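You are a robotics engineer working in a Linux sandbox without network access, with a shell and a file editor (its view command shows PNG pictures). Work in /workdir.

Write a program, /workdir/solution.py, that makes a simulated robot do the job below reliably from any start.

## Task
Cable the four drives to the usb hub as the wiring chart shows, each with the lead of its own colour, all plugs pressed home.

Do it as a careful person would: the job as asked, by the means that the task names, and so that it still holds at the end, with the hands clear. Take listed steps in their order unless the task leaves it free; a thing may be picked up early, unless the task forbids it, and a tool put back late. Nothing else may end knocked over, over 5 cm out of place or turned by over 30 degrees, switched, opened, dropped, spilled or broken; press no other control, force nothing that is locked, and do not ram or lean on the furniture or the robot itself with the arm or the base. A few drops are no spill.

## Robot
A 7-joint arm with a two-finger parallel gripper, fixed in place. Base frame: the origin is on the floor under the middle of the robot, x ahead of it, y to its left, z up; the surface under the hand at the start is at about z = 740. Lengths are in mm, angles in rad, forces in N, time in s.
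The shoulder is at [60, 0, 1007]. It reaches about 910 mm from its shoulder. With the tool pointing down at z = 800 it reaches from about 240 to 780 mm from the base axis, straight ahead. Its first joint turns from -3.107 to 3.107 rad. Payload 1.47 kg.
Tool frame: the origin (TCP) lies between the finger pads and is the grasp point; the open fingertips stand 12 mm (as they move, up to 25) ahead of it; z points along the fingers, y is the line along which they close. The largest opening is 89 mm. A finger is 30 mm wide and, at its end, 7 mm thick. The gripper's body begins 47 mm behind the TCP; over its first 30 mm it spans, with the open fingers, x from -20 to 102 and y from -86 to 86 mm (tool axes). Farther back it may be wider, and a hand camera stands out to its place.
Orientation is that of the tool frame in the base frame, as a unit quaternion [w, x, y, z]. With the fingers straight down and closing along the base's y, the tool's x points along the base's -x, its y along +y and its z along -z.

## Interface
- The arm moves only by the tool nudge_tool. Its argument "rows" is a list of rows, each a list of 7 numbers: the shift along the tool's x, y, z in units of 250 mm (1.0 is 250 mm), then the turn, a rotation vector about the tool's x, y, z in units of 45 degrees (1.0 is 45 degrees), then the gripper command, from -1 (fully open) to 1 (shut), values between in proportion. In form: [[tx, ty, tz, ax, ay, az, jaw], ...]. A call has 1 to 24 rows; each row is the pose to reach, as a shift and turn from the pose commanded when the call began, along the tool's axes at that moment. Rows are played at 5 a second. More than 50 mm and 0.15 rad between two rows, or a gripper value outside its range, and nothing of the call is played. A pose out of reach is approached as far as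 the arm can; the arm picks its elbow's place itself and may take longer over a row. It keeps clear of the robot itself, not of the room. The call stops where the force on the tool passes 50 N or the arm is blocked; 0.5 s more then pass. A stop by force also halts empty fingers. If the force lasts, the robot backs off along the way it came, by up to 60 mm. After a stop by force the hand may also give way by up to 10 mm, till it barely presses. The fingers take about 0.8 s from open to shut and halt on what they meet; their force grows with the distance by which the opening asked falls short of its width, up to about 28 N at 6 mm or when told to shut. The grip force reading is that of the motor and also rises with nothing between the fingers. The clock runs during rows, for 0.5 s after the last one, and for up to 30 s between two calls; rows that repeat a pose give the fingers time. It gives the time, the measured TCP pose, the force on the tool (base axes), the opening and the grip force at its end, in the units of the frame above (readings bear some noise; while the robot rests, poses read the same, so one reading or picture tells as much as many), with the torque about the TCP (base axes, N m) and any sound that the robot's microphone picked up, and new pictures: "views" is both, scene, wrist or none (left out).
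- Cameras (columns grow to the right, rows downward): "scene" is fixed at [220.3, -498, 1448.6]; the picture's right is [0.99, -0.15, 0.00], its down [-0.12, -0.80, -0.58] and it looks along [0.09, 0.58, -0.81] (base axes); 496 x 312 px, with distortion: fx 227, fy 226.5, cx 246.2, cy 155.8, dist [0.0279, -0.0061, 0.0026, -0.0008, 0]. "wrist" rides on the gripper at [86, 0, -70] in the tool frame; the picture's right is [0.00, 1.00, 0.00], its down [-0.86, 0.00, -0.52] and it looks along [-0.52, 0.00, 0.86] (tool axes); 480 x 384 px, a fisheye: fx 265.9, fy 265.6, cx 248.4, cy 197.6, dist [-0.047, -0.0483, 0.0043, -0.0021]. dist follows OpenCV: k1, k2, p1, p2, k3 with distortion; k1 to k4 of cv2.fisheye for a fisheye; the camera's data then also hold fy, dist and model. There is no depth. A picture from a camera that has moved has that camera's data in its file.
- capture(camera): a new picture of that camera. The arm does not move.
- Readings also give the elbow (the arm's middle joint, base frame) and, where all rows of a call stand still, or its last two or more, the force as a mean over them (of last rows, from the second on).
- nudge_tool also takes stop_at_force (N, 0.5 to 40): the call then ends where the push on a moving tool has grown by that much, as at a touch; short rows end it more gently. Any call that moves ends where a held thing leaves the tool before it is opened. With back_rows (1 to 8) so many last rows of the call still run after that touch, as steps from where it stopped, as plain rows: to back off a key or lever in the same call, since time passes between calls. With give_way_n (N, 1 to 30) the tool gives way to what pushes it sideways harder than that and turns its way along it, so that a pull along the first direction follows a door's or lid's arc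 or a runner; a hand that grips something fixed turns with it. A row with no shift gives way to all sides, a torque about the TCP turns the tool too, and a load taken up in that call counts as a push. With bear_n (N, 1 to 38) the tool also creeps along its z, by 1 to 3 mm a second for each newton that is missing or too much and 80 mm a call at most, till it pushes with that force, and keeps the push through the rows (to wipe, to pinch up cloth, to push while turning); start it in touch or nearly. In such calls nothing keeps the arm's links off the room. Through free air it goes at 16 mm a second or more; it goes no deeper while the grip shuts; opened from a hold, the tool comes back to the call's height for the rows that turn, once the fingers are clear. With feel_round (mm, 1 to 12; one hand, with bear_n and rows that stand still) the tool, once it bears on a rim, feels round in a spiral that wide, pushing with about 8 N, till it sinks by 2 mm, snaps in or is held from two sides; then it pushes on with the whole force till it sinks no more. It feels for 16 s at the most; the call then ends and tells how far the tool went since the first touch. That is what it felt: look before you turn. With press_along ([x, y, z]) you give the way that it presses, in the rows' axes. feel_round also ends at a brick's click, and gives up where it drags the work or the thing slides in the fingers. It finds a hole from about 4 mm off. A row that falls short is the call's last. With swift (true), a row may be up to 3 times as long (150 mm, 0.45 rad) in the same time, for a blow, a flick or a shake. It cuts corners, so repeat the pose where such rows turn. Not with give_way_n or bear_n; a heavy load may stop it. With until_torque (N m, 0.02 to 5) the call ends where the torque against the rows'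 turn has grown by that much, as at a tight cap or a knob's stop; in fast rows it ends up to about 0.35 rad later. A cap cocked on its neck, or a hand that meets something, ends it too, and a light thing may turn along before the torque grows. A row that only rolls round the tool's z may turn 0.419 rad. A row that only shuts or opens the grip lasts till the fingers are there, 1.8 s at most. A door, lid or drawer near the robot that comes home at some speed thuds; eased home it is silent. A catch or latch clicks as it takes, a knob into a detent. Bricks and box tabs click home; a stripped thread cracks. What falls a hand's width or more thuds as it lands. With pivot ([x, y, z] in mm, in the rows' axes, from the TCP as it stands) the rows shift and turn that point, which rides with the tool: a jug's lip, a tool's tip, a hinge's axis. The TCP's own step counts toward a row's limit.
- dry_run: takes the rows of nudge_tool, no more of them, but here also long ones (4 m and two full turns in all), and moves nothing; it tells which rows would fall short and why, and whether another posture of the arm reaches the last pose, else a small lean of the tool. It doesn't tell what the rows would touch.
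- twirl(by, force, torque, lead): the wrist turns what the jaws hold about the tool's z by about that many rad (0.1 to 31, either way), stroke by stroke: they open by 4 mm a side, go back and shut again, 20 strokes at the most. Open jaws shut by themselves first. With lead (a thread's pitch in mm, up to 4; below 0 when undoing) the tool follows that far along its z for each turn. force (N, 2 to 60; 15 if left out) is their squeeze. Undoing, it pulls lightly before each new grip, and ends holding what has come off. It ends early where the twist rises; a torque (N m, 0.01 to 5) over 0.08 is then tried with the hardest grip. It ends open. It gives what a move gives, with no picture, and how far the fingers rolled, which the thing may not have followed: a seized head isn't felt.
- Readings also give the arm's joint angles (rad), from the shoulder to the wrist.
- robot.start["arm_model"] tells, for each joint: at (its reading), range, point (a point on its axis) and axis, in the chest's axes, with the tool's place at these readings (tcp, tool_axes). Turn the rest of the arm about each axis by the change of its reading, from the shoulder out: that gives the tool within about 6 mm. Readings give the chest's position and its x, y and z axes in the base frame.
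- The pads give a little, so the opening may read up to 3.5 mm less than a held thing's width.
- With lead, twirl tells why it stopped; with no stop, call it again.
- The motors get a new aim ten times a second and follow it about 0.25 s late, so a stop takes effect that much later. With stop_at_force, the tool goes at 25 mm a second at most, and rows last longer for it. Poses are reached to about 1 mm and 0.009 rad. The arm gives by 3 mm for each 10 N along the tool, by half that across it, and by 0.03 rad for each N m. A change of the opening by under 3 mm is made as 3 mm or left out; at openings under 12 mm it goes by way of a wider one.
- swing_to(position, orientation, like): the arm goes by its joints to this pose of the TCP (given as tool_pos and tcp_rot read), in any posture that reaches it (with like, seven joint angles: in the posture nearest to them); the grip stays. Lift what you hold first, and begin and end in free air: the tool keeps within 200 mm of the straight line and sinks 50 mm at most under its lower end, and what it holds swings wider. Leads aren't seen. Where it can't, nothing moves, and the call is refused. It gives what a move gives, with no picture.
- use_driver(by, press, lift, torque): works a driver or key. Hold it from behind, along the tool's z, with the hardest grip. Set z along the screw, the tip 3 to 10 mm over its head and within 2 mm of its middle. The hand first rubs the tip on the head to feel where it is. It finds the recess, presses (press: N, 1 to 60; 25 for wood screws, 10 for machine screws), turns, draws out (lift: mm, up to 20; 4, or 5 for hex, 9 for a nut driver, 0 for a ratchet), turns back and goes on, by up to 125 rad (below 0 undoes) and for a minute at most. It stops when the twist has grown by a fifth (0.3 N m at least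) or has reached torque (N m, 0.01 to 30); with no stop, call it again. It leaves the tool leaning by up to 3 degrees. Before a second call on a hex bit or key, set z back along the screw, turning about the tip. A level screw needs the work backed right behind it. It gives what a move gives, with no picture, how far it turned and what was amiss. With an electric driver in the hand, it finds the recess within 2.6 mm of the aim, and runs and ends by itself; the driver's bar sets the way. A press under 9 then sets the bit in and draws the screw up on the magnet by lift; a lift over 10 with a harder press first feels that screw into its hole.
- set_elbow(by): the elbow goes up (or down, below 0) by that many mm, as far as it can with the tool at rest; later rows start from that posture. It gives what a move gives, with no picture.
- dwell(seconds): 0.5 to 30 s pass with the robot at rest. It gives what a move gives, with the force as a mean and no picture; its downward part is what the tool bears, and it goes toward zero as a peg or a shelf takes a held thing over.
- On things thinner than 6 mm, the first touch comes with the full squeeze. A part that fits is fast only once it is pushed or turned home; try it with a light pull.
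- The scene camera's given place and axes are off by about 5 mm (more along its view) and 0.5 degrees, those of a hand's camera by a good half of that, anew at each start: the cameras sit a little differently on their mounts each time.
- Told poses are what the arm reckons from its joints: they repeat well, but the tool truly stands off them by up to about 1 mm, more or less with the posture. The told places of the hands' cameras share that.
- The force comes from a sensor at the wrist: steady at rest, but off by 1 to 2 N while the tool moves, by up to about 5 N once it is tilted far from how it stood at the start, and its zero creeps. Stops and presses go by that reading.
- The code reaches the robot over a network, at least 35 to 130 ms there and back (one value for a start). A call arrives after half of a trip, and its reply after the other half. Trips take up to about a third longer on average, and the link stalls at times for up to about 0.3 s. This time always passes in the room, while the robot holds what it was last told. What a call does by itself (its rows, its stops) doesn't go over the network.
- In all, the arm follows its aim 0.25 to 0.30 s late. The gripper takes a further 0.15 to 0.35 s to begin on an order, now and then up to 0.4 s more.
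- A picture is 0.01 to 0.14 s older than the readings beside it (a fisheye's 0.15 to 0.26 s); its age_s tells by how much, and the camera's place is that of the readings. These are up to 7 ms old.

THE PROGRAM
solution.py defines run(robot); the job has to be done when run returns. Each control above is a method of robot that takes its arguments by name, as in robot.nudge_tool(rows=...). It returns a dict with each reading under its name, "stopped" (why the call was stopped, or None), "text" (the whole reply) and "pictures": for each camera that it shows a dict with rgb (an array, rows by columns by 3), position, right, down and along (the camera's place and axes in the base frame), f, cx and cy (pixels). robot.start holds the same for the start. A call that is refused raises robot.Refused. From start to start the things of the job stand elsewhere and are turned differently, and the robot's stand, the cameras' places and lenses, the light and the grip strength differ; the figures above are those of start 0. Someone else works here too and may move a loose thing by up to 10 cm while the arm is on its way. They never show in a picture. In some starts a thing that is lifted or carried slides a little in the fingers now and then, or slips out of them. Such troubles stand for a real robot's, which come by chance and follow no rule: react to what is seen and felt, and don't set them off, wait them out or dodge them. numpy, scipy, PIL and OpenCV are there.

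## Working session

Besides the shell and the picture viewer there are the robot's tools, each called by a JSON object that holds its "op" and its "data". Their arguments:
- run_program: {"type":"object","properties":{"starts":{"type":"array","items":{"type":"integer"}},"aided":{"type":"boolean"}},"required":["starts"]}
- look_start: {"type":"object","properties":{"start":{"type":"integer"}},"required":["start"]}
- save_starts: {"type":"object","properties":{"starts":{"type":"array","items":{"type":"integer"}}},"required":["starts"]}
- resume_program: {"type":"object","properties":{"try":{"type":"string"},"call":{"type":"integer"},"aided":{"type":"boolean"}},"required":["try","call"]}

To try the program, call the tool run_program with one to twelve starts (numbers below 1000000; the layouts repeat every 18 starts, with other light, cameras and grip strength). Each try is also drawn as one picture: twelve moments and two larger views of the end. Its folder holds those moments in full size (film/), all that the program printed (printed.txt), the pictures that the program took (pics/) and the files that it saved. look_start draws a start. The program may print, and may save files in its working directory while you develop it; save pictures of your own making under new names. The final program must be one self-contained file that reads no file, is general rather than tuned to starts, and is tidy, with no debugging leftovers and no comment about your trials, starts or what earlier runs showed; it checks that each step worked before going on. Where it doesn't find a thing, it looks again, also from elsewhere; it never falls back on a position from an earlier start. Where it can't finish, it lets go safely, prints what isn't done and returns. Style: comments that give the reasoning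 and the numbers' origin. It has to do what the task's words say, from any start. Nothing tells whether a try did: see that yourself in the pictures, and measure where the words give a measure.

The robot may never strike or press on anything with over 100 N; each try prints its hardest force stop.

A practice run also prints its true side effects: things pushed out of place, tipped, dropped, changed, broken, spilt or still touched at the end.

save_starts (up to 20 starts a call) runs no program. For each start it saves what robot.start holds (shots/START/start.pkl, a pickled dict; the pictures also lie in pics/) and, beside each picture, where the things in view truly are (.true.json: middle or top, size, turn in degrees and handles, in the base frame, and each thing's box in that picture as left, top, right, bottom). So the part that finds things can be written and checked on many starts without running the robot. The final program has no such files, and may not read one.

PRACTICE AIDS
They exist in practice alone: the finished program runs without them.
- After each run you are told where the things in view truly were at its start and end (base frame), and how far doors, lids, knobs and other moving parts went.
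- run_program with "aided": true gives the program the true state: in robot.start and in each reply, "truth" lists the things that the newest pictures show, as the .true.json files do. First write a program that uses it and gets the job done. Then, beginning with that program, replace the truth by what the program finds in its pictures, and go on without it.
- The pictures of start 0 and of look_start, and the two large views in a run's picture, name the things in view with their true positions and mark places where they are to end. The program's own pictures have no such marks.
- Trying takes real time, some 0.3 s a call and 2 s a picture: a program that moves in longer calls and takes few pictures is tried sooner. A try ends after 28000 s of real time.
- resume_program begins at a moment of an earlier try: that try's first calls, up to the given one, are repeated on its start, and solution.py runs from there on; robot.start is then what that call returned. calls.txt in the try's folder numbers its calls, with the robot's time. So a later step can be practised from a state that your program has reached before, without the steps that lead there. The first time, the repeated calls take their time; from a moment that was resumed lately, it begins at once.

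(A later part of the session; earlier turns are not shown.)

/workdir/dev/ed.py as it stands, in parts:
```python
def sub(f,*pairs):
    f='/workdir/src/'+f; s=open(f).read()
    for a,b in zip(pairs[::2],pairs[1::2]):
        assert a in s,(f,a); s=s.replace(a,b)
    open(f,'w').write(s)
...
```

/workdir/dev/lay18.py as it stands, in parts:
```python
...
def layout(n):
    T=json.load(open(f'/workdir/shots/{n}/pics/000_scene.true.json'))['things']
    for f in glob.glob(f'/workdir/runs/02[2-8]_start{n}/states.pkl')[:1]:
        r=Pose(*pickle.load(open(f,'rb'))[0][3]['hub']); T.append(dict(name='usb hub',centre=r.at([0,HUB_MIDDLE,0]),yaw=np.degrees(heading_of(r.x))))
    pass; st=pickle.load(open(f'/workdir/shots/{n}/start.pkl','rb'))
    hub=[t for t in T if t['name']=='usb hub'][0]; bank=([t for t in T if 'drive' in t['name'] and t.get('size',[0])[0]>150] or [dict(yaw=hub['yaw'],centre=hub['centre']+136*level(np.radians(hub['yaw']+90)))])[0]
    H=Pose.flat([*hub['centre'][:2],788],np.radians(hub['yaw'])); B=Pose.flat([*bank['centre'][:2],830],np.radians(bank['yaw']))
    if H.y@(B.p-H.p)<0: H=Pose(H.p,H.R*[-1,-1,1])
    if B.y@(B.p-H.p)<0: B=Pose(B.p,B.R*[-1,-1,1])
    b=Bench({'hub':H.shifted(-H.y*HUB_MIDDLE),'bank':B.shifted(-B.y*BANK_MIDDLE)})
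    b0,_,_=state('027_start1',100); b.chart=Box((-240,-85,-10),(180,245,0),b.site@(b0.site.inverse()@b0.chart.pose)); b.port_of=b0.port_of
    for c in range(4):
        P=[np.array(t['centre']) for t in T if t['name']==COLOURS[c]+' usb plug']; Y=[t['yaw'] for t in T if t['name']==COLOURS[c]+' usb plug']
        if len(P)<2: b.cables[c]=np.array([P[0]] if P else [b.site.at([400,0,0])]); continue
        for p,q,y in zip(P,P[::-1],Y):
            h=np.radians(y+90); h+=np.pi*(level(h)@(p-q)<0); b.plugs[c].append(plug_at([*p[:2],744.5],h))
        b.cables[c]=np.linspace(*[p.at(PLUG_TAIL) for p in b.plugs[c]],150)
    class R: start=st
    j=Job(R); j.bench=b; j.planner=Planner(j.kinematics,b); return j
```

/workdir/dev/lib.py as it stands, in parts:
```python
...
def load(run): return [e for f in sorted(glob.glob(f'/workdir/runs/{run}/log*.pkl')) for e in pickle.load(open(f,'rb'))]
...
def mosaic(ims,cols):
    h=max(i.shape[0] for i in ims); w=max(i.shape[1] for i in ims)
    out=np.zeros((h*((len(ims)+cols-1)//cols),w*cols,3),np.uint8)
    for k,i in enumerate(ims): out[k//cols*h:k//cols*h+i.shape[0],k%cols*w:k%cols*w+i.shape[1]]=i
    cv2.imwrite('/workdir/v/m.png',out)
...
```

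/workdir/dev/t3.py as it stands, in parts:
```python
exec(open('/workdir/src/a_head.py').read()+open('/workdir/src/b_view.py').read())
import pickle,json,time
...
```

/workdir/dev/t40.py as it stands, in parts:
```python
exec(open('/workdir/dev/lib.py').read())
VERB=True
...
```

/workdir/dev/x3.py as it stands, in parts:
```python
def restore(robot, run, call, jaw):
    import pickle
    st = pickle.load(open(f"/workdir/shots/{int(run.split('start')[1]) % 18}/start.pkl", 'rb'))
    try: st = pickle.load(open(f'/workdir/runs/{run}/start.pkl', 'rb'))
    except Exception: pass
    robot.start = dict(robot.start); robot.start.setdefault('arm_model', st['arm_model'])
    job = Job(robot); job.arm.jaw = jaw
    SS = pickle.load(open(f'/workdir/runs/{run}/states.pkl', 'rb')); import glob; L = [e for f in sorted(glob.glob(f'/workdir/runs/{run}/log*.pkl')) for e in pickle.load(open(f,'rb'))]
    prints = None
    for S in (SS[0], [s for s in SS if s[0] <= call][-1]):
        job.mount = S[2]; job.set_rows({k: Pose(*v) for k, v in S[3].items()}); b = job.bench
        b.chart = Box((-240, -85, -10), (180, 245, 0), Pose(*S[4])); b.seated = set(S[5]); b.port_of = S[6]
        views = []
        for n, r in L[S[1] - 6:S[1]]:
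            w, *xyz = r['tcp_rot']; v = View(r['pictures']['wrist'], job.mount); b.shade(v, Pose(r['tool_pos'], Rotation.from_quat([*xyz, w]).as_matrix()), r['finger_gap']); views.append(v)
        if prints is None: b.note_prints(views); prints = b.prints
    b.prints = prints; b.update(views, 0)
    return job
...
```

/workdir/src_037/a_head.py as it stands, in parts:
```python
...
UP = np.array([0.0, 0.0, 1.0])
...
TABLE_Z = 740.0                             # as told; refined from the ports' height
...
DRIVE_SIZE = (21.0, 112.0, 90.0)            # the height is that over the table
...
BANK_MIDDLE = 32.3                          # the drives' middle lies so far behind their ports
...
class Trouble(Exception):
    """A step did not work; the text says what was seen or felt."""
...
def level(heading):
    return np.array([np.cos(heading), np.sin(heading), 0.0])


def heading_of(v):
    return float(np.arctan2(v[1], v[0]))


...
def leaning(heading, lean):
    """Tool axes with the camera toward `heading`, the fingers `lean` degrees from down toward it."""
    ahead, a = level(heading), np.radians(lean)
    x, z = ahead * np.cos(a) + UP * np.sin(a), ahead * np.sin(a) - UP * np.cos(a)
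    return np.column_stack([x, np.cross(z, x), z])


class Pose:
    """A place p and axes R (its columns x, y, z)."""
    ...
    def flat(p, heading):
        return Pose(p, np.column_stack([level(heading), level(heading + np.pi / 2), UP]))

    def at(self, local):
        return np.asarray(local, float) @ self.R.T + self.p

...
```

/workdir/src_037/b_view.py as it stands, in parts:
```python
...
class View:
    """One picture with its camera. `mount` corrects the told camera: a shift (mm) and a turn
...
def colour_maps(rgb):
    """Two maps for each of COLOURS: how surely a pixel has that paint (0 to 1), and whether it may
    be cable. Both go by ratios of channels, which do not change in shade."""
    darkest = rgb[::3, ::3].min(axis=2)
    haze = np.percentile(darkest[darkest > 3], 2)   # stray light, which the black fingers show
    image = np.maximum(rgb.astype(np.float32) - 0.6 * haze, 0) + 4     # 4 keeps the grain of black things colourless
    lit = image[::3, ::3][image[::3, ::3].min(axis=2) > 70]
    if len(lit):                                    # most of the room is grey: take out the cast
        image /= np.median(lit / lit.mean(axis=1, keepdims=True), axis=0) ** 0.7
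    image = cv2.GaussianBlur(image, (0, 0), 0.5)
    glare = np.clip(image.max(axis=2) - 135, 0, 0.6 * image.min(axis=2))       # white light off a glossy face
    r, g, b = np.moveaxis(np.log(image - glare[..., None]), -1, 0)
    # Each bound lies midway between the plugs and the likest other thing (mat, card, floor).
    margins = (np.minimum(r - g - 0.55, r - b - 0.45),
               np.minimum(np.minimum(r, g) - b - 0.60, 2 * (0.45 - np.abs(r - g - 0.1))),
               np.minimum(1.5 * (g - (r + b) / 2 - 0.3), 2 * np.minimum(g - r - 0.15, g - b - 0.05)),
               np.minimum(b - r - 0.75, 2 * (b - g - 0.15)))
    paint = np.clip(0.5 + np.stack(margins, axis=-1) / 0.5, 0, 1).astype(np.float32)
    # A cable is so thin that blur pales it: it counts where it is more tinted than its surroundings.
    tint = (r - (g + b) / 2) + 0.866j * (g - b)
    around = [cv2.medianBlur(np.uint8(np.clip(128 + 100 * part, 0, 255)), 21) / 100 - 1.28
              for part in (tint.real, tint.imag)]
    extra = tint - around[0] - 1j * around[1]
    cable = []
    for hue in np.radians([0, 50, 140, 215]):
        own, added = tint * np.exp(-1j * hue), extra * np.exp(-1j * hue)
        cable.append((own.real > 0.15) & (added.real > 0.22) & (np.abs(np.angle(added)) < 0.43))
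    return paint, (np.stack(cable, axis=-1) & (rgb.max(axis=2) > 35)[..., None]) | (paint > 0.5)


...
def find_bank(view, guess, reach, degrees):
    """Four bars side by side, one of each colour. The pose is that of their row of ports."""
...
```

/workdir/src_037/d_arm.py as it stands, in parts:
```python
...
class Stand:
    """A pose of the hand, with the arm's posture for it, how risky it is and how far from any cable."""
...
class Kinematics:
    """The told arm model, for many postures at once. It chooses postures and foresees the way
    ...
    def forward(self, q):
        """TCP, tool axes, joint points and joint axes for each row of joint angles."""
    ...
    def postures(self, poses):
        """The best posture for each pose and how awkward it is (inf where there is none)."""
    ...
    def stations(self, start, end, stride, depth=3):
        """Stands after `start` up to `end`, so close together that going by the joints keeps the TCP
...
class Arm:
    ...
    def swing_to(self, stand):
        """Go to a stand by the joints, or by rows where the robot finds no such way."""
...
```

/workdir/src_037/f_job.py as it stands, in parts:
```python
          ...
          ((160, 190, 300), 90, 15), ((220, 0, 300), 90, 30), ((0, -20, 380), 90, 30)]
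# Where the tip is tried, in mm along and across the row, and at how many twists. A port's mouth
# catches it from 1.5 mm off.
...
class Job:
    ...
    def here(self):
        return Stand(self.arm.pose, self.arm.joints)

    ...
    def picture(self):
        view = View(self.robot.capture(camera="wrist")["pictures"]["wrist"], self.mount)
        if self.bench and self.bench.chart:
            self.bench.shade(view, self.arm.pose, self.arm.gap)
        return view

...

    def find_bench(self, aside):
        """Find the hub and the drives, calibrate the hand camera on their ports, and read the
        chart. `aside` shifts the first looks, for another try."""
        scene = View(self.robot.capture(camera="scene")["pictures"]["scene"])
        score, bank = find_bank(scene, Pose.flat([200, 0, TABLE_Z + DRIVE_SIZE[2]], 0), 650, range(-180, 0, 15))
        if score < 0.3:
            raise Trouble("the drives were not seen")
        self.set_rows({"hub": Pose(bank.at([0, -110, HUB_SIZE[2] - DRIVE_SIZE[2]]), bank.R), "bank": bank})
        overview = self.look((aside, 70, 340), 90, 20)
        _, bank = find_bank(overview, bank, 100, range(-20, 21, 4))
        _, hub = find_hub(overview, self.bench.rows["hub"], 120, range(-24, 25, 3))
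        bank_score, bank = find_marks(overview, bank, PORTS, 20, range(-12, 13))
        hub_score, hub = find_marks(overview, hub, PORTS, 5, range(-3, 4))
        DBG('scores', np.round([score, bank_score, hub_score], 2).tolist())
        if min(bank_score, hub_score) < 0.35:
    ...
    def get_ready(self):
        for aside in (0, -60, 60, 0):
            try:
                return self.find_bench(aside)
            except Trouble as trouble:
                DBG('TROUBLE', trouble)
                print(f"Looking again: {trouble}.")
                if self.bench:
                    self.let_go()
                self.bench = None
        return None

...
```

View /workdir/v/m.png

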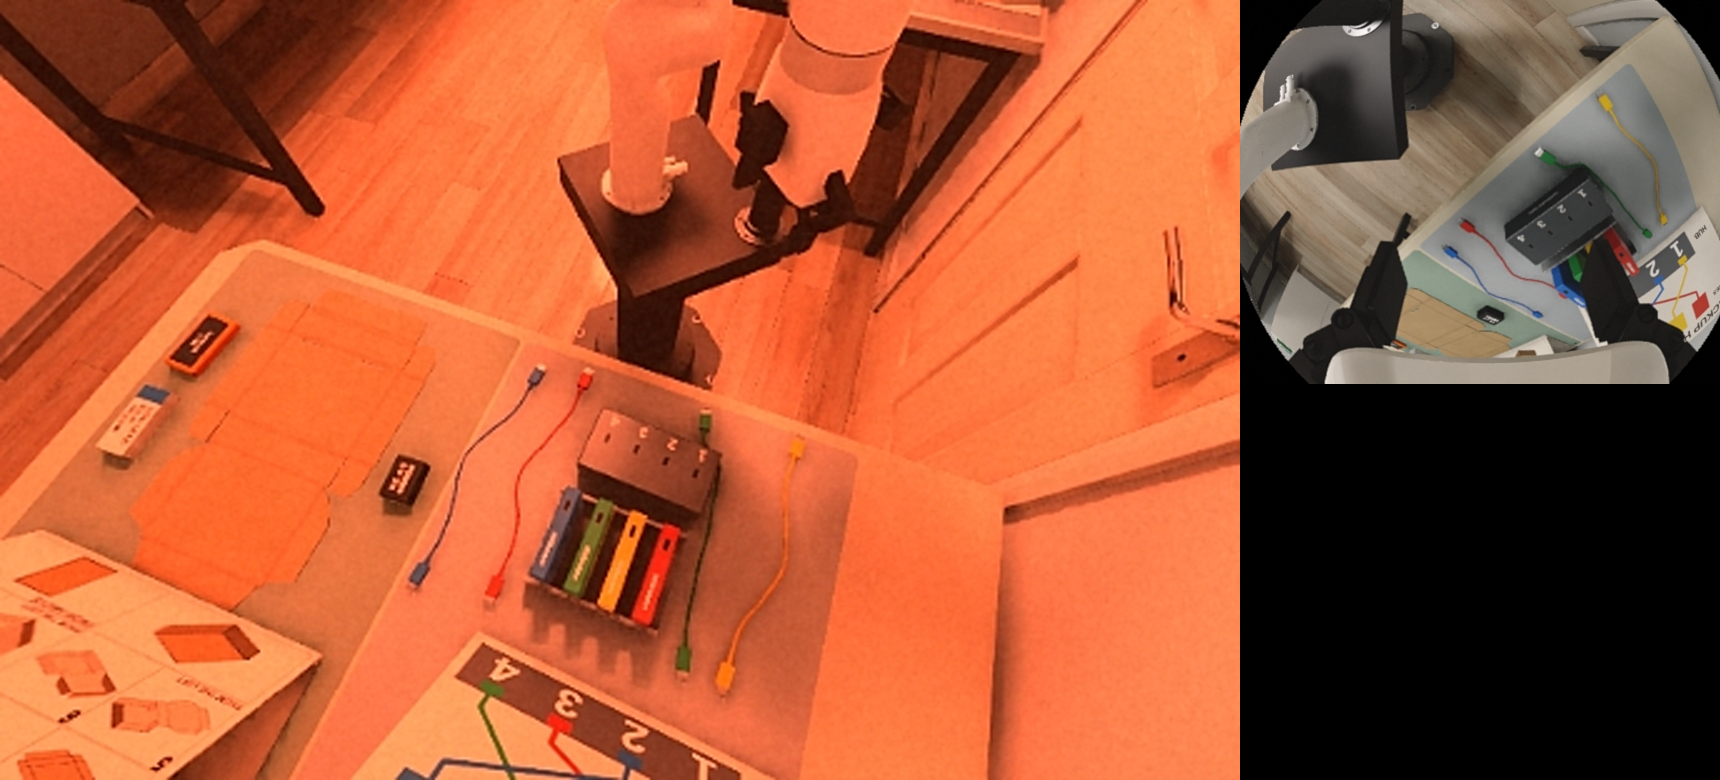

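{"op": "save_starts", "data": {"starts": [307,1000,1001,1002,1003,1004,1005,1006,1007,1008,1009,1010,1011,1012,1013,1014,1015,1016,1017,1018]}}

```text
shots/307: start.pkl, pics/000_scene.true.json, pics/000_wrist.true.json
shots/1000: start.pkl, pics/000_scene.true.json, pics/000_wrist.true.json
shots/1001: start.pkl, pics/000_scene.true.json, pics/000_wrist.true.json
shots/1002: start.pkl, pics/000_scene.true.json, pics/000_wrist.true.json
shots/1003: start.pkl, pics/000_scene.true.json, pics/000_wrist.true.json
shots/1004: start.pkl, pics/000_scene.true.json, pics/000_wrist.true.json
shots/1005: start.pkl, pics/000_scene.true.json, pics/000_wrist.true.json
shots/1006: start.pkl, pics/000_scene.true.json, pics/000_wrist.true.json
shots/1007: start.pkl, pics/000_scene.true.json, pics/000_wrist.true.json
shots/1008: start.pkl, pics/000_scene.true.json, pics/000_wrist.true.json
shots/1009: start.pkl, pics/000_scene.true.json, pics/000_wrist.true.json
shots/1010: start.pkl, pics/000_scene.true.json, pics/000_wrist.true.json
shots/1011: start.pkl, pics/000_scene.true.json, pics/000_wrist.true.json
shots/1012: start.pkl, pics/000_scene.true.json, pics/000_wrist.true.json
shots/1013: start.pkl, pics/000_scene.true.json, pics/000_wrist.true.json
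shots/1014: start.pkl, pics/000_scene.true.json, pics/000_wrist.true.json
shots/1015: start.pkl, pics/000_scene.true.json, pics/000_wrist.true.json
shots/1016: start.pkl, pics/000_scene.true.json, pics/000_wrist.true.json
shots/1017: start.pkl, pics/000_scene.true.json, pics/000_wrist.true.json
shots/1018: start.pkl, pics/000_scene.true.json, pics/000_wrist.true.json
```

{"op": "save_starts", "data": {"starts": [1019,1020,1021,1022,1023,1024,1025,1026,1027,1028,1029,1030,1031,1032,1033,1034,1035,1036,1037,1038]}}

```text
shots/1019: start.pkl, pics/000_scene.true.json, pics/000_wrist.true.json
shots/1020: start.pkl, pics/000_scene.true.json, pics/000_wrist.true.json
shots/1021: start.pkl, pics/000_scene.true.json, pics/000_wrist.true.json
shots/1022: start.pkl, pics/000_scene.true.json, pics/000_wrist.true.json
shots/1023: start.pkl, pics/000_scene.true.json, pics/000_wrist.true.json
shots/1024: start.pkl, pics/000_scene.true.json, pics/000_wrist.true.json
shots/1025: start.pkl, pics/000_scene.true.json, pics/000_wrist.true.json
shots/1026: start.pkl, pics/000_scene.true.json, pics/000_wrist.true.json
shots/1027: start.pkl, pics/000_scene.true.json, pics/000_wrist.true.json
shots/1028: start.pkl, pics/000_scene.true.json, pics/000_wrist.true.json
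shots/1029: start.pkl, pics/000_scene.true.json, pics/000_wrist.true.json
shots/1030: start.pkl, pics/000_scene.true.json, pics/000_wrist.true.json
shots/1031: start.pkl, pics/000_scene.true.json, pics/000_wrist.true.json
shots/1032: start.pkl, pics/000_scene.true.json, pics/000_wrist.true.json
shots/1033: start.pkl, pics/000_scene.true.json, pics/000_wrist.true.json
shots/1034: start.pkl, pics/000_scene.true.json, pics/000_wrist.true.json
shots/1035: start.pkl, pics/000_scene.true.json, pics/000_wrist.true.json
shots/1036: start.pkl, pics/000_scene.true.json, pics/000_wrist.true.json
shots/1037: start.pkl, pics/000_scene.true.json, pics/000_wrist.true.json
shots/1038: start.pkl, pics/000_scene.true.json, pics/000_wrist.true.json
```

{"op": "save_starts", "data": {"starts": [1039,1040,1041,1042,1043,1044,1045,1046,1047,1048,1049,1050,1051,1052,1053,1054,1055,1056,1057,1058]}}

```text
shots/1039: start.pkl, pics/000_scene.true.json, pics/000_wrist.true.json
shots/1040: start.pkl, pics/000_scene.true.json, pics/000_wrist.true.json
shots/1041: start.pkl, pics/000_scene.true.json, pics/000_wrist.true.json
shots/1042: start.pkl, pics/000_scene.true.json, pics/000_wrist.true.json
shots/1043: start.pkl, pics/000_scene.true.json, pics/000_wrist.true.json
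shots/1044: start.pkl, pics/000_scene.true.json, pics/000_wrist.true.json
shots/1045: start.pkl, pics/000_scene.true.json, pics/000_wrist.true.json
shots/1046: start.pkl, pics/000_scene.true.json, pics/000_wrist.true.json
shots/1047: start.pkl, pics/000_scene.true.json, pics/000_wrist.true.json
shots/1048: start.pkl, pics/000_scene.true.json, pics/000_wrist.true.json
shots/1049: start.pkl, pics/000_scene.true.json, pics/000_wrist.true.json
shots/1050: start.pkl, pics/000_scene.true.json, pics/000_wrist.true.json
shots/1051: start.pkl, pics/000_scene.true.json, pics/000_wrist.true.json
shots/1052: start.pkl, pics/000_scene.true.json, pics/000_wrist.true.json
shots/1053: start.pkl, pics/000_scene.true.json, pics/000_wrist.true.json
shots/1054: start.pkl, pics/000_scene.true.json, pics/000_wrist.true.json
shots/1055: start.pkl, pics/000_scene.true.json, pics/000_wrist.true.json
shots/1056: start.pkl, pics/000_scene.true.json, pics/000_wrist.true.json
shots/1057: start.pkl, pics/000_scene.true.json, pics/000_wrist.true.json
shots/1058: start.pkl, pics/000_scene.true.json, pics/000_wrist.true.json
```

{"op": "save_starts", "data": {"starts": [1059,1060,1061,1062,1063,1064,1065,1066,1067,1068,1069,1070,1071,1072,1073,1074,1075,1076,1077,1078]}}

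```text
shots/1059: start.pkl, pics/000_scene.true.json, pics/000_wrist.true.json
shots/1060: start.pkl, pics/000_scene.true.json, pics/000_wrist.true.json
shots/1061: start.pkl, pics/000_scene.true.json, pics/000_wrist.true.json
shots/1062: start.pkl, pics/000_scene.true.json, pics/000_wrist.true.json
shots/1063: start.pkl, pics/000_scene.true.json, pics/000_wrist.true.json
shots/1064: start.pkl, pics/000_scene.true.json, pics/000_wrist.true.json
shots/1065: start.pkl, pics/000_scene.true.json, pics/000_wrist.true.json
shots/1066: start.pkl, pics/000_scene.true.json, pics/000_wrist.true.json
shots/1067: start.pkl, pics/000_scene.true.json, pics/000_wrist.true.json
shots/1068: start.pkl, pics/000_scene.true.json, pics/000_wrist.true.json
shots/1069: start.pkl, pics/000_scene.true.json, pics/000_wrist.true.json
shots/1070: start.pkl, pics/000_scene.true.json, pics/000_wrist.true.json
shots/1071: start.pkl, pics/000_scene.true.json, pics/000_wrist.true.json
shots/1072: start.pkl, pics/000_scene.true.json, pics/000_wrist.true.json
shots/1073: start.pkl, pics/000_scene.true.json, pics/000_wrist.true.json
shots/1074: start.pkl, pics/000_scene.true.json, pics/000_wrist.true.json
shots/1075: start.pkl, pics/000_scene.true.json, pics/000_wrist.true.json
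shots/1076: start.pkl, pics/000_scene.true.json, pics/000_wrist.true.json
shots/1077: start.pkl, pics/000_scene.true.json, pics/000_wrist.true.json
shots/1078: start.pkl, pics/000_scene.true.json, pics/000_wrist.true.json
```

{"op": "save_starts", "data": {"starts": [1079,1080,1081,1082,1083,1084,1085,1086,1087,1088,1089,1090,1091,1092,1093,1094,1095,1096,1097,1098]}}

```text
shots/1079: start.pkl, pics/000_scene.true.json, pics/000_wrist.true.json
shots/1080: start.pkl, pics/000_scene.true.json, pics/000_wrist.true.json
shots/1081: start.pkl, pics/000_scene.true.json, pics/000_wrist.true.json
shots/1082: start.pkl, pics/000_scene.true.json, pics/000_wrist.true.json
shots/1083: start.pkl, pics/000_scene.true.json, pics/000_wrist.true.json
shots/1084: start.pkl, pics/000_scene.true.json, pics/000_wrist.true.json
shots/1085: start.pkl, pics/000_scene.true.json, pics/000_wrist.true.json
shots/1086: start.pkl, pics/000_scene.true.json, pics/000_wrist.true.json
shots/1087: start.pkl, pics/000_scene.true.json, pics/000_wrist.true.json
shots/1088: start.pkl, pics/000_scene.true.json, pics/000_wrist.true.json
shots/1089: start.pkl, pics/000_scene.true.json, pics/000_wrist.true.json
shots/1090: start.pkl, pics/000_scene.true.json, pics/000_wrist.true.json
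shots/1091: start.pkl, pics/000_scene.true.json, pics/000_wrist.true.json
shots/1092: start.pkl, pics/000_scene.true.json, pics/000_wrist.true.json
shots/1093: start.pkl, pics/000_scene.true.json, pics/000_wrist.true.json
shots/1094: start.pkl, pics/000_scene.true.json, pics/000_wrist.true.json
shots/1095: start.pkl, pics/000_scene.true.json, pics/000_wrist.true.json
shots/1096: start.pkl, pics/000_scene.true.json, pics/000_wrist.true.json
shots/1097: start.pkl, pics/000_scene.true.json, pics/000_wrist.true.json
shots/1098: start.pkl, pics/000_scene.true.json, pics/000_wrist.true.json
```

{"op": "save_starts", "data": {"starts": [1099,1100,1101,1102,1103,1104,1105,1106,1107,1108,1109,1110,1111,1112,1113,1114,1115,1116,1117,1118]}}

```text
shots/1099: start.pkl, pics/000_scene.true.json, pics/000_wrist.true.json
shots/1100: start.pkl, pics/000_scene.true.json, pics/000_wrist.true.json
shots/1101: start.pkl, pics/000_scene.true.json, pics/000_wrist.true.json
shots/1102: start.pkl, pics/000_scene.true.json, pics/000_wrist.true.json
shots/1103: start.pkl, pics/000_scene.true.json, pics/000_wrist.true.json
shots/1104: start.pkl, pics/000_scene.true.json, pics/000_wrist.true.json
shots/1105: start.pkl, pics/000_scene.true.json, pics/000_wrist.true.json
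shots/1106: start.pkl, pics/000_scene.true.json, pics/000_wrist.true.json
shots/1107: start.pkl, pics/000_scene.true.json, pics/000_wrist.true.json
shots/1108: start.pkl, pics/000_scene.true.json, pics/000_wrist.true.json
shots/1109: start.pkl, pics/000_scene.true.json, pics/000_wrist.true.json
shots/1110: start.pkl, pics/000_scene.true.json, pics/000_wrist.true.json
shots/1111: start.pkl, pics/000_scene.true.json, pics/000_wrist.true.json
shots/1112: start.pkl, pics/000_scene.true.json, pics/000_wrist.true.json
shots/1113: start.pkl, pics/000_scene.true.json, pics/000_wrist.true.json
shots/1114: start.pkl, pics/000_scene.true.json, pics/000_wrist.true.json
shots/1115: start.pkl, pics/000_scene.true.json, pics/000_wrist.true.json
shots/1116: start.pkl, pics/000_scene.true.json, pics/000_wrist.true.json
shots/1117: start.pkl, pics/000_scene.true.json, pics/000_wrist.true.json
shots/1118: start.pkl, pics/000_scene.true.json, pics/000_wrist.true.json
```

{"op": "save_starts", "data": {"starts": [1119,1120,1121,1122,1123,1124,1125,1126,1127,1128,1129,1130,1131,1132,1133,1134,1135,1136,1137,1138]}}

```text
shots/1119: start.pkl, pics/000_scene.true.json, pics/000_wrist.true.json
shots/1120: start.pkl, pics/000_scene.true.json, pics/000_wrist.true.json
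shots/1121: start.pkl, pics/000_scene.true.json, pics/000_wrist.true.json
shots/1122: start.pkl, pics/000_scene.true.json, pics/000_wrist.true.json
shots/1123: start.pkl, pics/000_scene.true.json, pics/000_wrist.true.json
shots/1124: start.pkl, pics/000_scene.true.json, pics/000_wrist.true.json
shots/1125: start.pkl, pics/000_scene.true.json, pics/000_wrist.true.json
shots/1126: start.pkl, pics/000_scene.true.json, pics/000_wrist.true.json
shots/1127: start.pkl, pics/000_scene.true.json, pics/000_wrist.true.json
shots/1128: start.pkl, pics/000_scene.true.json, pics/000_wrist.true.json
shots/1129: start.pkl, pics/000_scene.true.json, pics/000_wrist.true.json
shots/1130: start.pkl, pics/000_scene.true.json, pics/000_wrist.true.json
shots/1131: start.pkl, pics/000_scene.true.json, pics/000_wrist.true.json
shots/1132: start.pkl, pics/000_scene.true.json, pics/000_wrist.true.json
shots/1133: start.pkl, pics/000_scene.true.json, pics/000_wrist.true.json
shots/1134: start.pkl, pics/000_scene.true.json, pics/000_wrist.true.json
shots/1135: start.pkl, pics/000_scene.true.json, pics/000_wrist.true.json
shots/1136: start.pkl, pics/000_scene.true.json, pics/000_wrist.true.json
shots/1137: start.pkl, pics/000_scene.true.json, pics/000_wrist.true.json
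shots/1138: start.pkl, pics/000_scene.true.json, pics/000_wrist.true.json
```

{"op": "save_starts", "data": {"starts": [1139,1140,1141,1142,1143,1144,1145,1146,1147,1148,1149,1150,1151,1152,1153,1154,1155,1156,1157,1158]}}

```text
shots/1139: start.pkl, pics/000_scene.true.json, pics/000_wrist.true.json
shots/1140: start.pkl, pics/000_scene.true.json, pics/000_wrist.true.json
shots/1141: start.pkl, pics/000_scene.true.json, pics/000_wrist.true.json
shots/1142: start.pkl, pics/000_scene.true.json, pics/000_wrist.true.json
shots/1143: start.pkl, pics/000_scene.true.json, pics/000_wrist.true.json
shots/1144: start.pkl, pics/000_scene.true.json, pics/000_wrist.true.json
shots/1145: start.pkl, pics/000_scene.true.json, pics/000_wrist.true.json
shots/1146: start.pkl, pics/000_scene.true.json, pics/000_wrist.true.json
shots/1147: start.pkl, pics/000_scene.true.json, pics/000_wrist.true.json
shots/1148: start.pkl, pics/000_scene.true.json, pics/000_wrist.true.json
shots/1149: start.pkl, pics/000_scene.true.json, pics/000_wrist.true.json
shots/1150: start.pkl, pics/000_scene.true.json, pics/000_wrist.true.json
shots/1151: start.pkl, pics/000_scene.true.json, pics/000_wrist.true.json
shots/1152: start.pkl, pics/000_scene.true.json, pics/000_wrist.true.json
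shots/1153: start.pkl, pics/000_scene.true.json, pics/000_wrist.true.json
shots/1154: start.pkl, pics/000_scene.true.json, pics/000_wrist.true.json
shots/1155: start.pkl, pics/000_scene.true.json, pics/000_wrist.true.json
shots/1156: start.pkl, pics/000_scene.true.json, pics/000_wrist.true.json
shots/1157: start.pkl, pics/000_scene.true.json, pics/000_wrist.true.json
shots/1158: start.pkl, pics/000_scene.true.json, pics/000_wrist.true.json
```

```bash
cd /workdir && export OMP_NUM_THREADS=1 && head -c 600 shots/307/pics/000_scene.true.json; cat > dev/t42.py <<'E'
exec(open('/workdir/dev/lib.py').read())
import os
R={}
for n in sorted(map(int,os.listdir('/workdir/shots'))):
    s=pickle.load(open(f'/workdir/shots/{n}/start.pkl','rb'))
    for cam in ('scene','wrist'):
        rgb=np.asarray(s['pictures'][cam]['rgb']).astype(float); m=rgb.max(axis=2)>60
        l=np.log(rgb[m]+4); R[n,cam]=(np.median(l[:,0]-l[:,1]),np.median(l[:,2]-l[:,1]),np.median(rgb[rgb.max(axis=2)>8].mean(axis=1)),(rgb.max(axis=2)>250).mean(),rgb.astype(np.uint8))
ims=[]
for cam in ('scene','wrist'):
    K=[k for k in R if k[1]==cam]; A=np.array([R[k][:4] for k in K]); print(cam); print(np.percentile(A,[0,2,10,50,90,98,100],axis=0).T.round(2).tolist())
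    med=np.median(A,axis=0); d=np.hypot(*(A[:,:2]-med[:2]).T); idx=list(np.argsort(-d)[:8])+list(np.argsort(A[:,2])[:2])+list(np.argsort(-A[:,2])[:2])
    for i in idx:
        im=cv2.resize(np.ascontiguousarray(R[K[i]][4][:,:,::-1]),(300,210)); cv2.putText(im,str(K[i][0]),(3,15),0,0.5,(255,255,255),2); ims.append(im)
mosaic(ims,6)
E
python3 dev/t42.py
```

```text
{"time_s": 0.0, "things": [{"name": "red usb lead", "centre": [414.0, 427.0, 743.0], "corners": [[311.0, 340.0, 744.0], [499.0, 531.0, 744.0], [499.0, 531.0, 744.0], [311.0, 340.0, 744.0]], "top_z": 745.0, "box": [200, 157, 232, 228]}, {"name": "red usb plug", "centre": [297.0, 325.0, 744.0], "size": [16.0, 9.0, 44.0], "yaw": -44.0, "tilt": 90, "foot_top_z": [740.0, 749.0], "box": [231, 147, 237, 157]}, {"name": "red usb plug", "centre": [513.0, 546.0, 744.0], "size": [16.0, 9.0, 44.0], "yaw": -44.0, "tilt": 90, "foot_top_z": [740.0, 749.0], "box": [193, 228, 202, 242]}, {"name": "yellow usb lscene
[[-0.12, -0.07, -0.06, -0.02, 0.03, 0.07, 0.75], [-0.57, -0.12, -0.07, -0.02, 0.03, 0.06, 0.08], [108.67, 116.44, 130.03, 146.5, 163.77, 174.43, 180.33], [0.0, 0.0, 0.0, 0.0, 0.02, 0.06, 0.53]]
wrist
[[-0.13, -0.09, -0.07, -0.02, 0.03, 0.07, 0.1], [-0.17, -0.11, -0.08, -0.03, 0.02, 0.04, 0.09], [90.0, 111.03, 118.23, 134.33, 150.1, 157.59, 170.0], [0.0, 0.0, 0.0, 0.0, 0.0, 0.01, 0.05]]
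```

View /workdir/v/m.png

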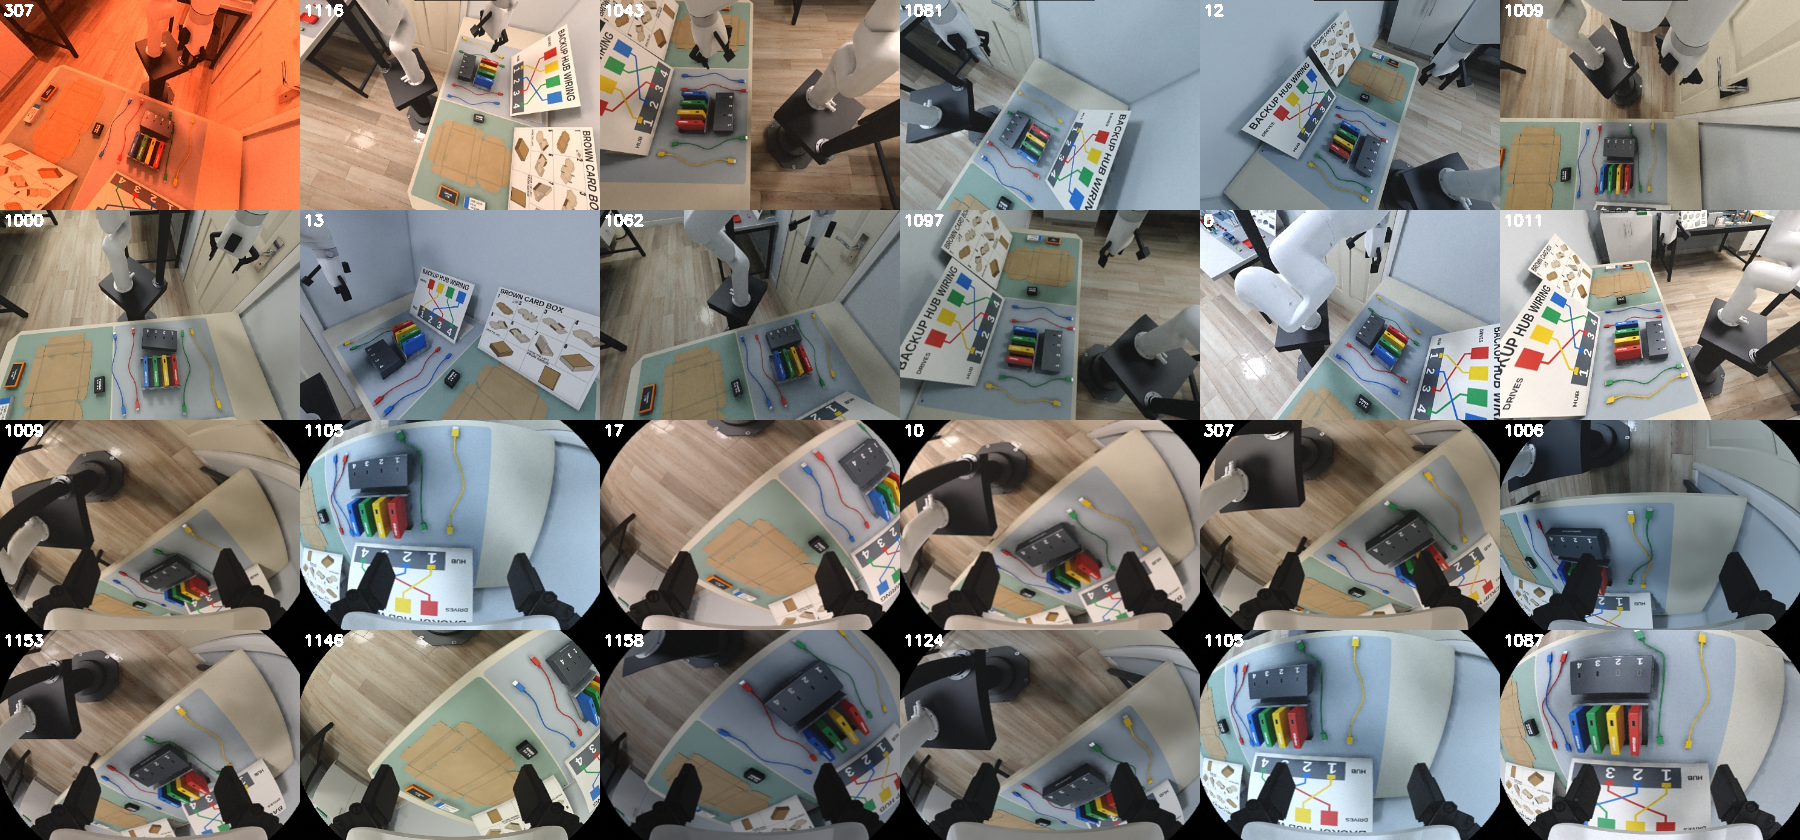

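```bash
cd /workdir && export OMP_NUM_THREADS=1 && python3 - <<'E'
exec(open('dev/ed.py').read())
sub('b_view.py','''    if len(lit):                                    # most of the room is grey: take out the cast
        image /= np.median(lit / lit.mean(axis=1, keepdims=True), axis=0) ** 0.7
''','''    if len(lit):                                    # most of the room is nearly grey: take out all but a slight tint
        cast = np.median(lit / lit.mean(axis=1, keepdims=True), axis=0)
        image *= np.clip(cast, 0.85, 1.18) ** 0.3 / cast
''')
E
cat > dev/t43.py <<'E'
exec(open('/workdir/dev/lib.py').read())
import os,json
N=sorted(map(int,os.listdir('/workdir/shots')))[int(sys.argv[1])::2]; out=[]
for n in N:
    s=pickle.load(open(f'/workdir/shots/{n}/start.pkl','rb'))
    T=[t for cam in('scene','wrist') for t in json.load(open(f'/workdir/shots/{n}/pics/000_{cam}.true.json'))['things'] if t['name']=='drive bank']
    sc,b=find_bank(View(s['pictures']['scene']),Pose.flat([200,0,830],0),650,range(-180,0,15))
    e=np.linalg.norm(b.at([0,BANK_MIDDLE,0])[:2]-T[0]['centre'][:2]) if T else -1; a=np.degrees(heading_of(b.x))-T[0]['yaw'] if T else 0
    out.append((round(sc,2),n,round(e),round(a)))
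print(sorted(out)[:6]); print(sorted(out,key=lambda o:-o[2])[:5]); print(sorted(out,key=lambda o:-abs(o[3]))[:5])
E
(python3 dev/t43.py 0 > /tmp/a.txt & python3 dev/t43.py 1 > /tmp/b.txt; wait); cat /tmp/a.txt /tmp/b.txt
```

```text
[(0.57, 307, 8, 0), (0.82, 1059, -1, 0), (0.86, 1089, -1, 0), (0.86, 1095, -1, 0), (0.86, 1131, -1, 0), (0.86, 1155, 9, 4)]
[(0.96, 1003, 28, -6), (0.96, 1093, 24, -6), (0.95, 1147, 23, -6), (0.97, 1015, 19, 2), (0.97, 1033, 19, 2)]
[(0.89, 16, 14, 7), (0.96, 1003, 28, -6), (0.96, 1021, 12, -6), (0.95, 1039, 6, -6), (0.95, 1057, 5, -6)]
[(0.69, 1066, 21, -2), (0.7, 1156, 17, -2), (0.76, 1004, 13, -5), (0.79, 1030, 24, -2), (0.79, 1112, -1, 0), (0.82, 1058, 19, -5)]
[(0.96, 13, 25, -6), (0.79, 1030, 24, -2), (0.98, 1084, 23, -2), (0.99, 1134, 23, 4), (0.69, 1066, 21, -2)]
[(0.97, 1008, 9, -11), (0.95, 1080, 17, -11), (0.92, 1024, 17, 7), (0.9, 1060, 9, 7), (0.88, 1078, 9, 7)]
```

```bash
cd /workdir && export OMP_NUM_THREADS=1 && python3 - <<'E'
exec(open('dev/ed.py').read())
sub('f_job.py','''    def find_bench(self, aside):
        """Find the hub and the drives, calibrate the hand camera on their ports, and read the
        chart. `aside` shifts the first looks, for another try."""
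        scene = View(self.robot.capture(camera="scene")["pictures"]["scene"])
        score, bank = find_bank(scene, Pose.flat([200, 0, TABLE_Z + DRIVE_SIZE[2]], 0), 650, range(-180, 0, 15))
        if score < 0.3:
''','''    def sweep(self):
        """Pictures of the whole table with the hand camera. Nothing is known of the room yet, so the hand
        stays as high and as close to the robot as it is at the start."""
        poses = [Pose(SWEEP_RADIUS * level(bearing) + UP * SWEEP_Z, leaning(bearing, 50)) for bearing in (0.8, 0, -0.8)]
        for pose, posture in zip(poses, self.kinematics.postures(poses)[0]):
            for station in self.kinematics.stations(self.here(), Stand(pose, posture), np.inf):
                if self.arm.swing_to(station):
                    raise Trouble("the hand met something")
            yield self.picture()

    def find_bench(self, aside, by_hand):
        """Find the hub and the drives, calibrate the hand camera on their ports, and read the chart. For
        another try, `aside` shifts the first looks, and `by_hand` does without the scene camera."""
        views = self.sweep() if by_hand else [View(self.robot.capture(camera="scene")["pictures"]["scene"])]
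        tops = Pose.flat([200, 0, TABLE_Z + DRIVE_SIZE[2]], 0)      # 650 mm round this is all that the arm reaches
        score, bank = max((find_bank(view, tops, 650, range(-180, 0, 15)) for view in views), key=lambda found: found[0])
        if score < 0.3:
''',
'''        for aside in (0, -60, 60, 0):
            try:
                return self.find_bench(aside)
''','''        for aside, by_hand in ((0, False), (-60, True), (60, False), (0, True)):
            try:
                return self.find_bench(aside, by_hand)
''',
'''# Where the tip is tried''','''SWEEP_RADIUS, SWEEP_Z = 390.0, TABLE_Z + 380        # the hand's circle for a first look round the table
# Where the tip is tried''')
E
cat dev/devtail.py | head -70; cat dev/x4.py; cat > dev/t44.py <<'E'
exec(open('/workdir/dev/lib.py').read())
for n in range(18):
    s=pickle.load(open(f'/workdir/shots/{n}/start.pkl','rb')); K=Kinematics(s); p=np.array(s['tool_pos'])
    poses = [Pose(SWEEP_RADIUS * level(bearing) + UP * SWEEP_Z, leaning(bearing, 50)) for bearing in (0.8, 0, -0.8)]
    q,c=K.postures(poses); print(n,p,round(np.hypot(*p[:2])),K.shoulder,c,q[1],K.forward(q)[2][0,3])
E
python3 dev/t44.py
```

```text
# ---- dev only
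import pickle, time, traceback
np.set_printoptions(precision=1, suppress=True, linewidth=200, legacy='1.25') if np.__version__[0]=='2' else np.set_printoptions(precision=1, suppress=True, linewidth=200)
LOG = []; STATES = []; TRUTH = []
def DBG(*a): print(f'[{SPY.n}]', *a, file=OUT, flush=True)
def DBG2(*a): pass
def DBG_SHOT(): SPY.capture(camera='wrist')
def DBG_PLUG(plug, c, back=1):
    T = [t for n, r in LOG[-back:] for t in r.get('truth') or [] if t['name'] == COLOURS[c] + ' usb plug']; m = plug.at([-22, 0, 0])
    s = f"dip{np.degrees(np.arcsin(-plug.x[2])):.0f} roll{np.degrees(np.arcsin(plug.y[2])):.0f}"
    if not T: return s
    t = min(T, key=lambda t: np.linalg.norm(t['centre'] - m))
    return f"err{(m - t['centre']) @ plug.R} tdip{90 - t['tilt']} " + s
def DBG_HELD(near, c):
    if 'truth' not in SPY.start: return ''
    T = [t for t in SPY.capture(camera='wrist').get('truth') or [] if t['name'] == COLOURS[c] + ' usb plug']
    if not T: return ''
    t = min(T, key=lambda t: np.linalg.norm(t['centre'] - near.p)); return f"true{near.local(t['centre']) + [22,0,0]} tilt{t['tilt']} yaw{(t['yaw']-np.degrees(heading_of(near.y))+90)%180-90:.0f}"
def DBG_SURVEY(job, views):
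    b = job.bench; STATES.append((SPY.n, len(LOG), job.mount, {k: (r.p, r.R) for k, r in b.rows.items()}, (b.chart.pose.p, b.chart.pose.R), set(b.seated), b.port_of))
    DBG('SURVEY t', SPY.last['clock'], 'hub', b.rows['hub'].at([0, HUB_MIDDLE, 0]), round(np.degrees(heading_of(b.rows['hub'].x)), 1), 'bank', b.rows['bank'].at([0, BANK_MIDDLE, 0]), sorted(COLOURS[c][0] + n[0] for c, n in b.seated))
    for c in range(4):
        if b.plugs[c]: DBG('   ', COLOURS[c][0], ' | '.join(f"{b.site.local(p.at(PLUG_MIDDLE)).round()} h{np.degrees(heading_of(p.x @ b.site.R)):.0f} {DBG_PLUG(p, c, 6)}" for p in b.plugs[c]))
class Spy:
    def __init__(s, robot): s.r = robot; s.start = robot.start; s.Refused = robot.Refused; s.last = robot.start; s.n = 0
    def __getattr__(s, name):
        def call(**kw):
            r = getattr(s.r, name)(**kw); s.n += 1
            if 'tool_pos' in r: s.last = r
            if name == 'capture':
                LOG.append((str(s.n), dict(r, **{k: s.last[k] for k in ('tool_pos', 'tcp_rot', 'finger_gap', 'joint angles')})))
            else:
                TRACE.write(f"{s.n} {name[:5]} t={r.get('clock')} p={r.get('tool_pos')} F={r.get('force')} T={r.get('ft_torque')} gap={r.get('finger_gap')} q={np.round(r.get('joint angles',0),1).tolist()} {r.get('heard') or ''} {(r['stopped'] or '')[:70]}\n"); TRACE.flush()
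            return r
        return call
_run = run
def run(robot):
    global SPY, TRACE, OUT
    pickle.dump(dict(robot.start), open('start.pkl', 'wb')); TRACE = open('trace.txt', 'w'); OUT = open('dbg.txt', 'w'); SPY = Spy(robot); t = time.time()
    try: _run(SPY)
    except Exception: DBG(traceback.format_exc()); print('CRASH')
    finally:
        [pickle.dump(LOG[k:k + 55], open(f'log_{k // 55:02d}.pkl', 'wb')) for k in range(0, len(LOG), 55)]; pickle.dump(STATES, open('states.pkl', 'wb')); TRACE.close(); print('real', round(time.time() - t), 'cpu', round(time.process_time()))
def DBG_CARRY(job, step):
    return
    r = SPY.capture(camera='scene'); LOG.pop(); s = job.bench.site
    DBG('  carry', s.local(job.arm.pose.p).round(), [(s.local(t['centre']).round().tolist(), t['tilt']) for t in r.get('truth') or [] if t['name'] == COLOURS[step.colour] + ' usb plug' and np.linalg.norm(t['centre'] - job.arm.pose.p) > 80])
def DBG_HEIGHTS():
    if 'truth' not in SPY.start: return
    T = SPY.capture(camera='scene').get('truth') or []; LOG.pop()
    T += SPY.capture(camera='wrist').get('truth') or []
    H = {t['name'][0] + 'hb'[int(t['centre'][2] > 825)]: f"{t['centre'][2] - (843 if t['centre'][2] > 825 else 801):.0f}/{t['tilt']}" for t in T if 'usb plug' in t['name']}
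    DBG('    HEIGHTS', ' '.join(f'{k}{H[k]}' for k in sorted(H, key=lambda k: k[::-1])), [t['centre'][:2] for t in T if t['name'] == 'usb hub'][:1])

# stress test of the pressing step: doubt every second plug as it is set, and all at the end
_insert = Job.insert
def insert(self, step, halts, held):
    _insert(self, step, halts, held)
    if (len(self.bench.seated) + int(self.robot.start['tool_pos'][1])) % 3 == 0: self.doubted.add((step.colour, step.name))
    if len(self.bench.seated) == 8: self.arm.tugged = True
Job.insert = insert
0 [ 391.6  -10.7 1095.3] 392 [  60.     0.  1007.1] [3.6 4.3 3.6] [ 0.  -1.2 -0.   2.8 -0.   0.6  0. ] [ -93.1 -179.7 1188.3]
1 [  -1.8  392.8 1061.8] 393 [  60.     0.1 1007. ] [3.6 4.3 3.6] [-0.  -1.2 -0.   2.8  0.   0.6 -0. ] [ -93.3 -179.7 1188. ]
2 [ 11.9 356.4 997.3] 357 [  60.     0.1 1006.8] [3.6 4.2 3.6] [-0.  -1.2 -0.   2.8  0.   0.6 -0. ] [ -93.3 -179.7 1187.8]
3 [ 344.7  385.8 1073.9] 517 [  60.1    0.  1007. ] [3.6 4.3 3.6] [-0.  -1.2  0.   2.8  0.   0.6  0. ] [ -93.1 -179.8 1188.2]
4 [ 387.3   57.5 1091.3] 392 [  60.3   -0.  1007. ] [3.6 4.3 3.6] [ 0.  -1.2  0.   2.8  0.   0.6  0. ] [ -92.9 -179.9 1188.1]
5 [ 182.4  448.6 1042.3] 484 [  60.     0.1 1007. ] [3.6 4.3 3.6] [-0.  -1.2 -0.   2.8  0.   0.6 -0. ] [ -93.2 -179.6 1188.1]
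6 [ 450.5  107.  1014. ] 463 [  60.    -0.1 1007. ] [3.6 4.3 3.6] [ 0.  -1.2 -0.   2.8 -0.   0.6  0. ] [ -93.1 -179.8 1188.3]
7 [ 357.6 -196.3 1086.9] 408 [  60.     0.  1006.9] [3.6 4.2 3.6] [ 0.  -1.2 -0.   2.8  0.   0.6  0. ] [ -93.1 -179.6 1188.3]
8 [ 425.7  322.5 1046.5] 534 [  60.    -0.1 1007.1] [3.6 4.3 3.6] [-0.  -1.2  0.   2.8  0.   0.6 -0. ] [ -93.2 -179.8 1188.3]
9 [ 112.5  392.5 1099.7] 408 [  59.9    0.1 1006.8] [3.6 4.2 3.6] [-0.  -1.2 -0.   2.8  0.   0.6 -0. ] [ -93.3 -179.6 1188. ]
10 [ -41.8  419.8 1090. ] 422 [  60.2    0.  1007. ] [3.6 4.3 3.6] [-0.  -1.2  0.   2.8  0.   0.6  0. ] [ -93.  -179.9 1188.1]
11 [ 427.6  176.4 1040.4] 463 [  59.9    0.  1007. ] [3.6 4.3 3.6] [ 0.  -1.2 -0.   2.8 -0.   0.6  0. ] [ -93.2 -179.7 1188.3]
12 [ 451.2   46.1 1046.5] 454 [  60.2    0.3 1007.2] [3.6 4.3 3.6] [-0.  -1.2 -0.   2.8  0.   0.6 -0. ] [ -93.1 -179.7 1188.1]
13 [359.1 271.9 997. ] 450 [  59.9    0.1 1006.9] [3.6 4.2 3.6] [ 0.  -1.2 -0.   2.8  0.   0.6 -0. ] [ -93.3 -179.6 1188.1]
14 [ 362.8  104.4 1100.8] 378 [  59.9    0.2 1007.1] [3.6 4.3 3.6] [-0.  -1.2 -0.   2.8  0.   0.6 -0. ] [ -93.4 -179.6 1188.2]
15 [ 179.1  379.8 1066.1] 420 [  60.1   -0.1 1007.1] [3.6 4.3 3.6] [-0.  -1.2 -0.   2.8 -0.   0.6 -0. ] [ -93.  -179.8 1188.3]
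16 [ 443.4  196.  1041.2] 485 [  60.2    0.1 1006.8] [3.6 4.3 3.6] [ 0.  -1.2 -0.   2.8  0.   0.6 -0. ] [ -93.  -179.8 1187.8]
17 [ 433.4  101.  1067.8] 445 [  60.1    0.  1007. ] [3.6 4.3 3.6] [-0.  -1.2  0.   2.8  0.   0.6  0. ] [ -93.1 -179.8 1188.1]
```

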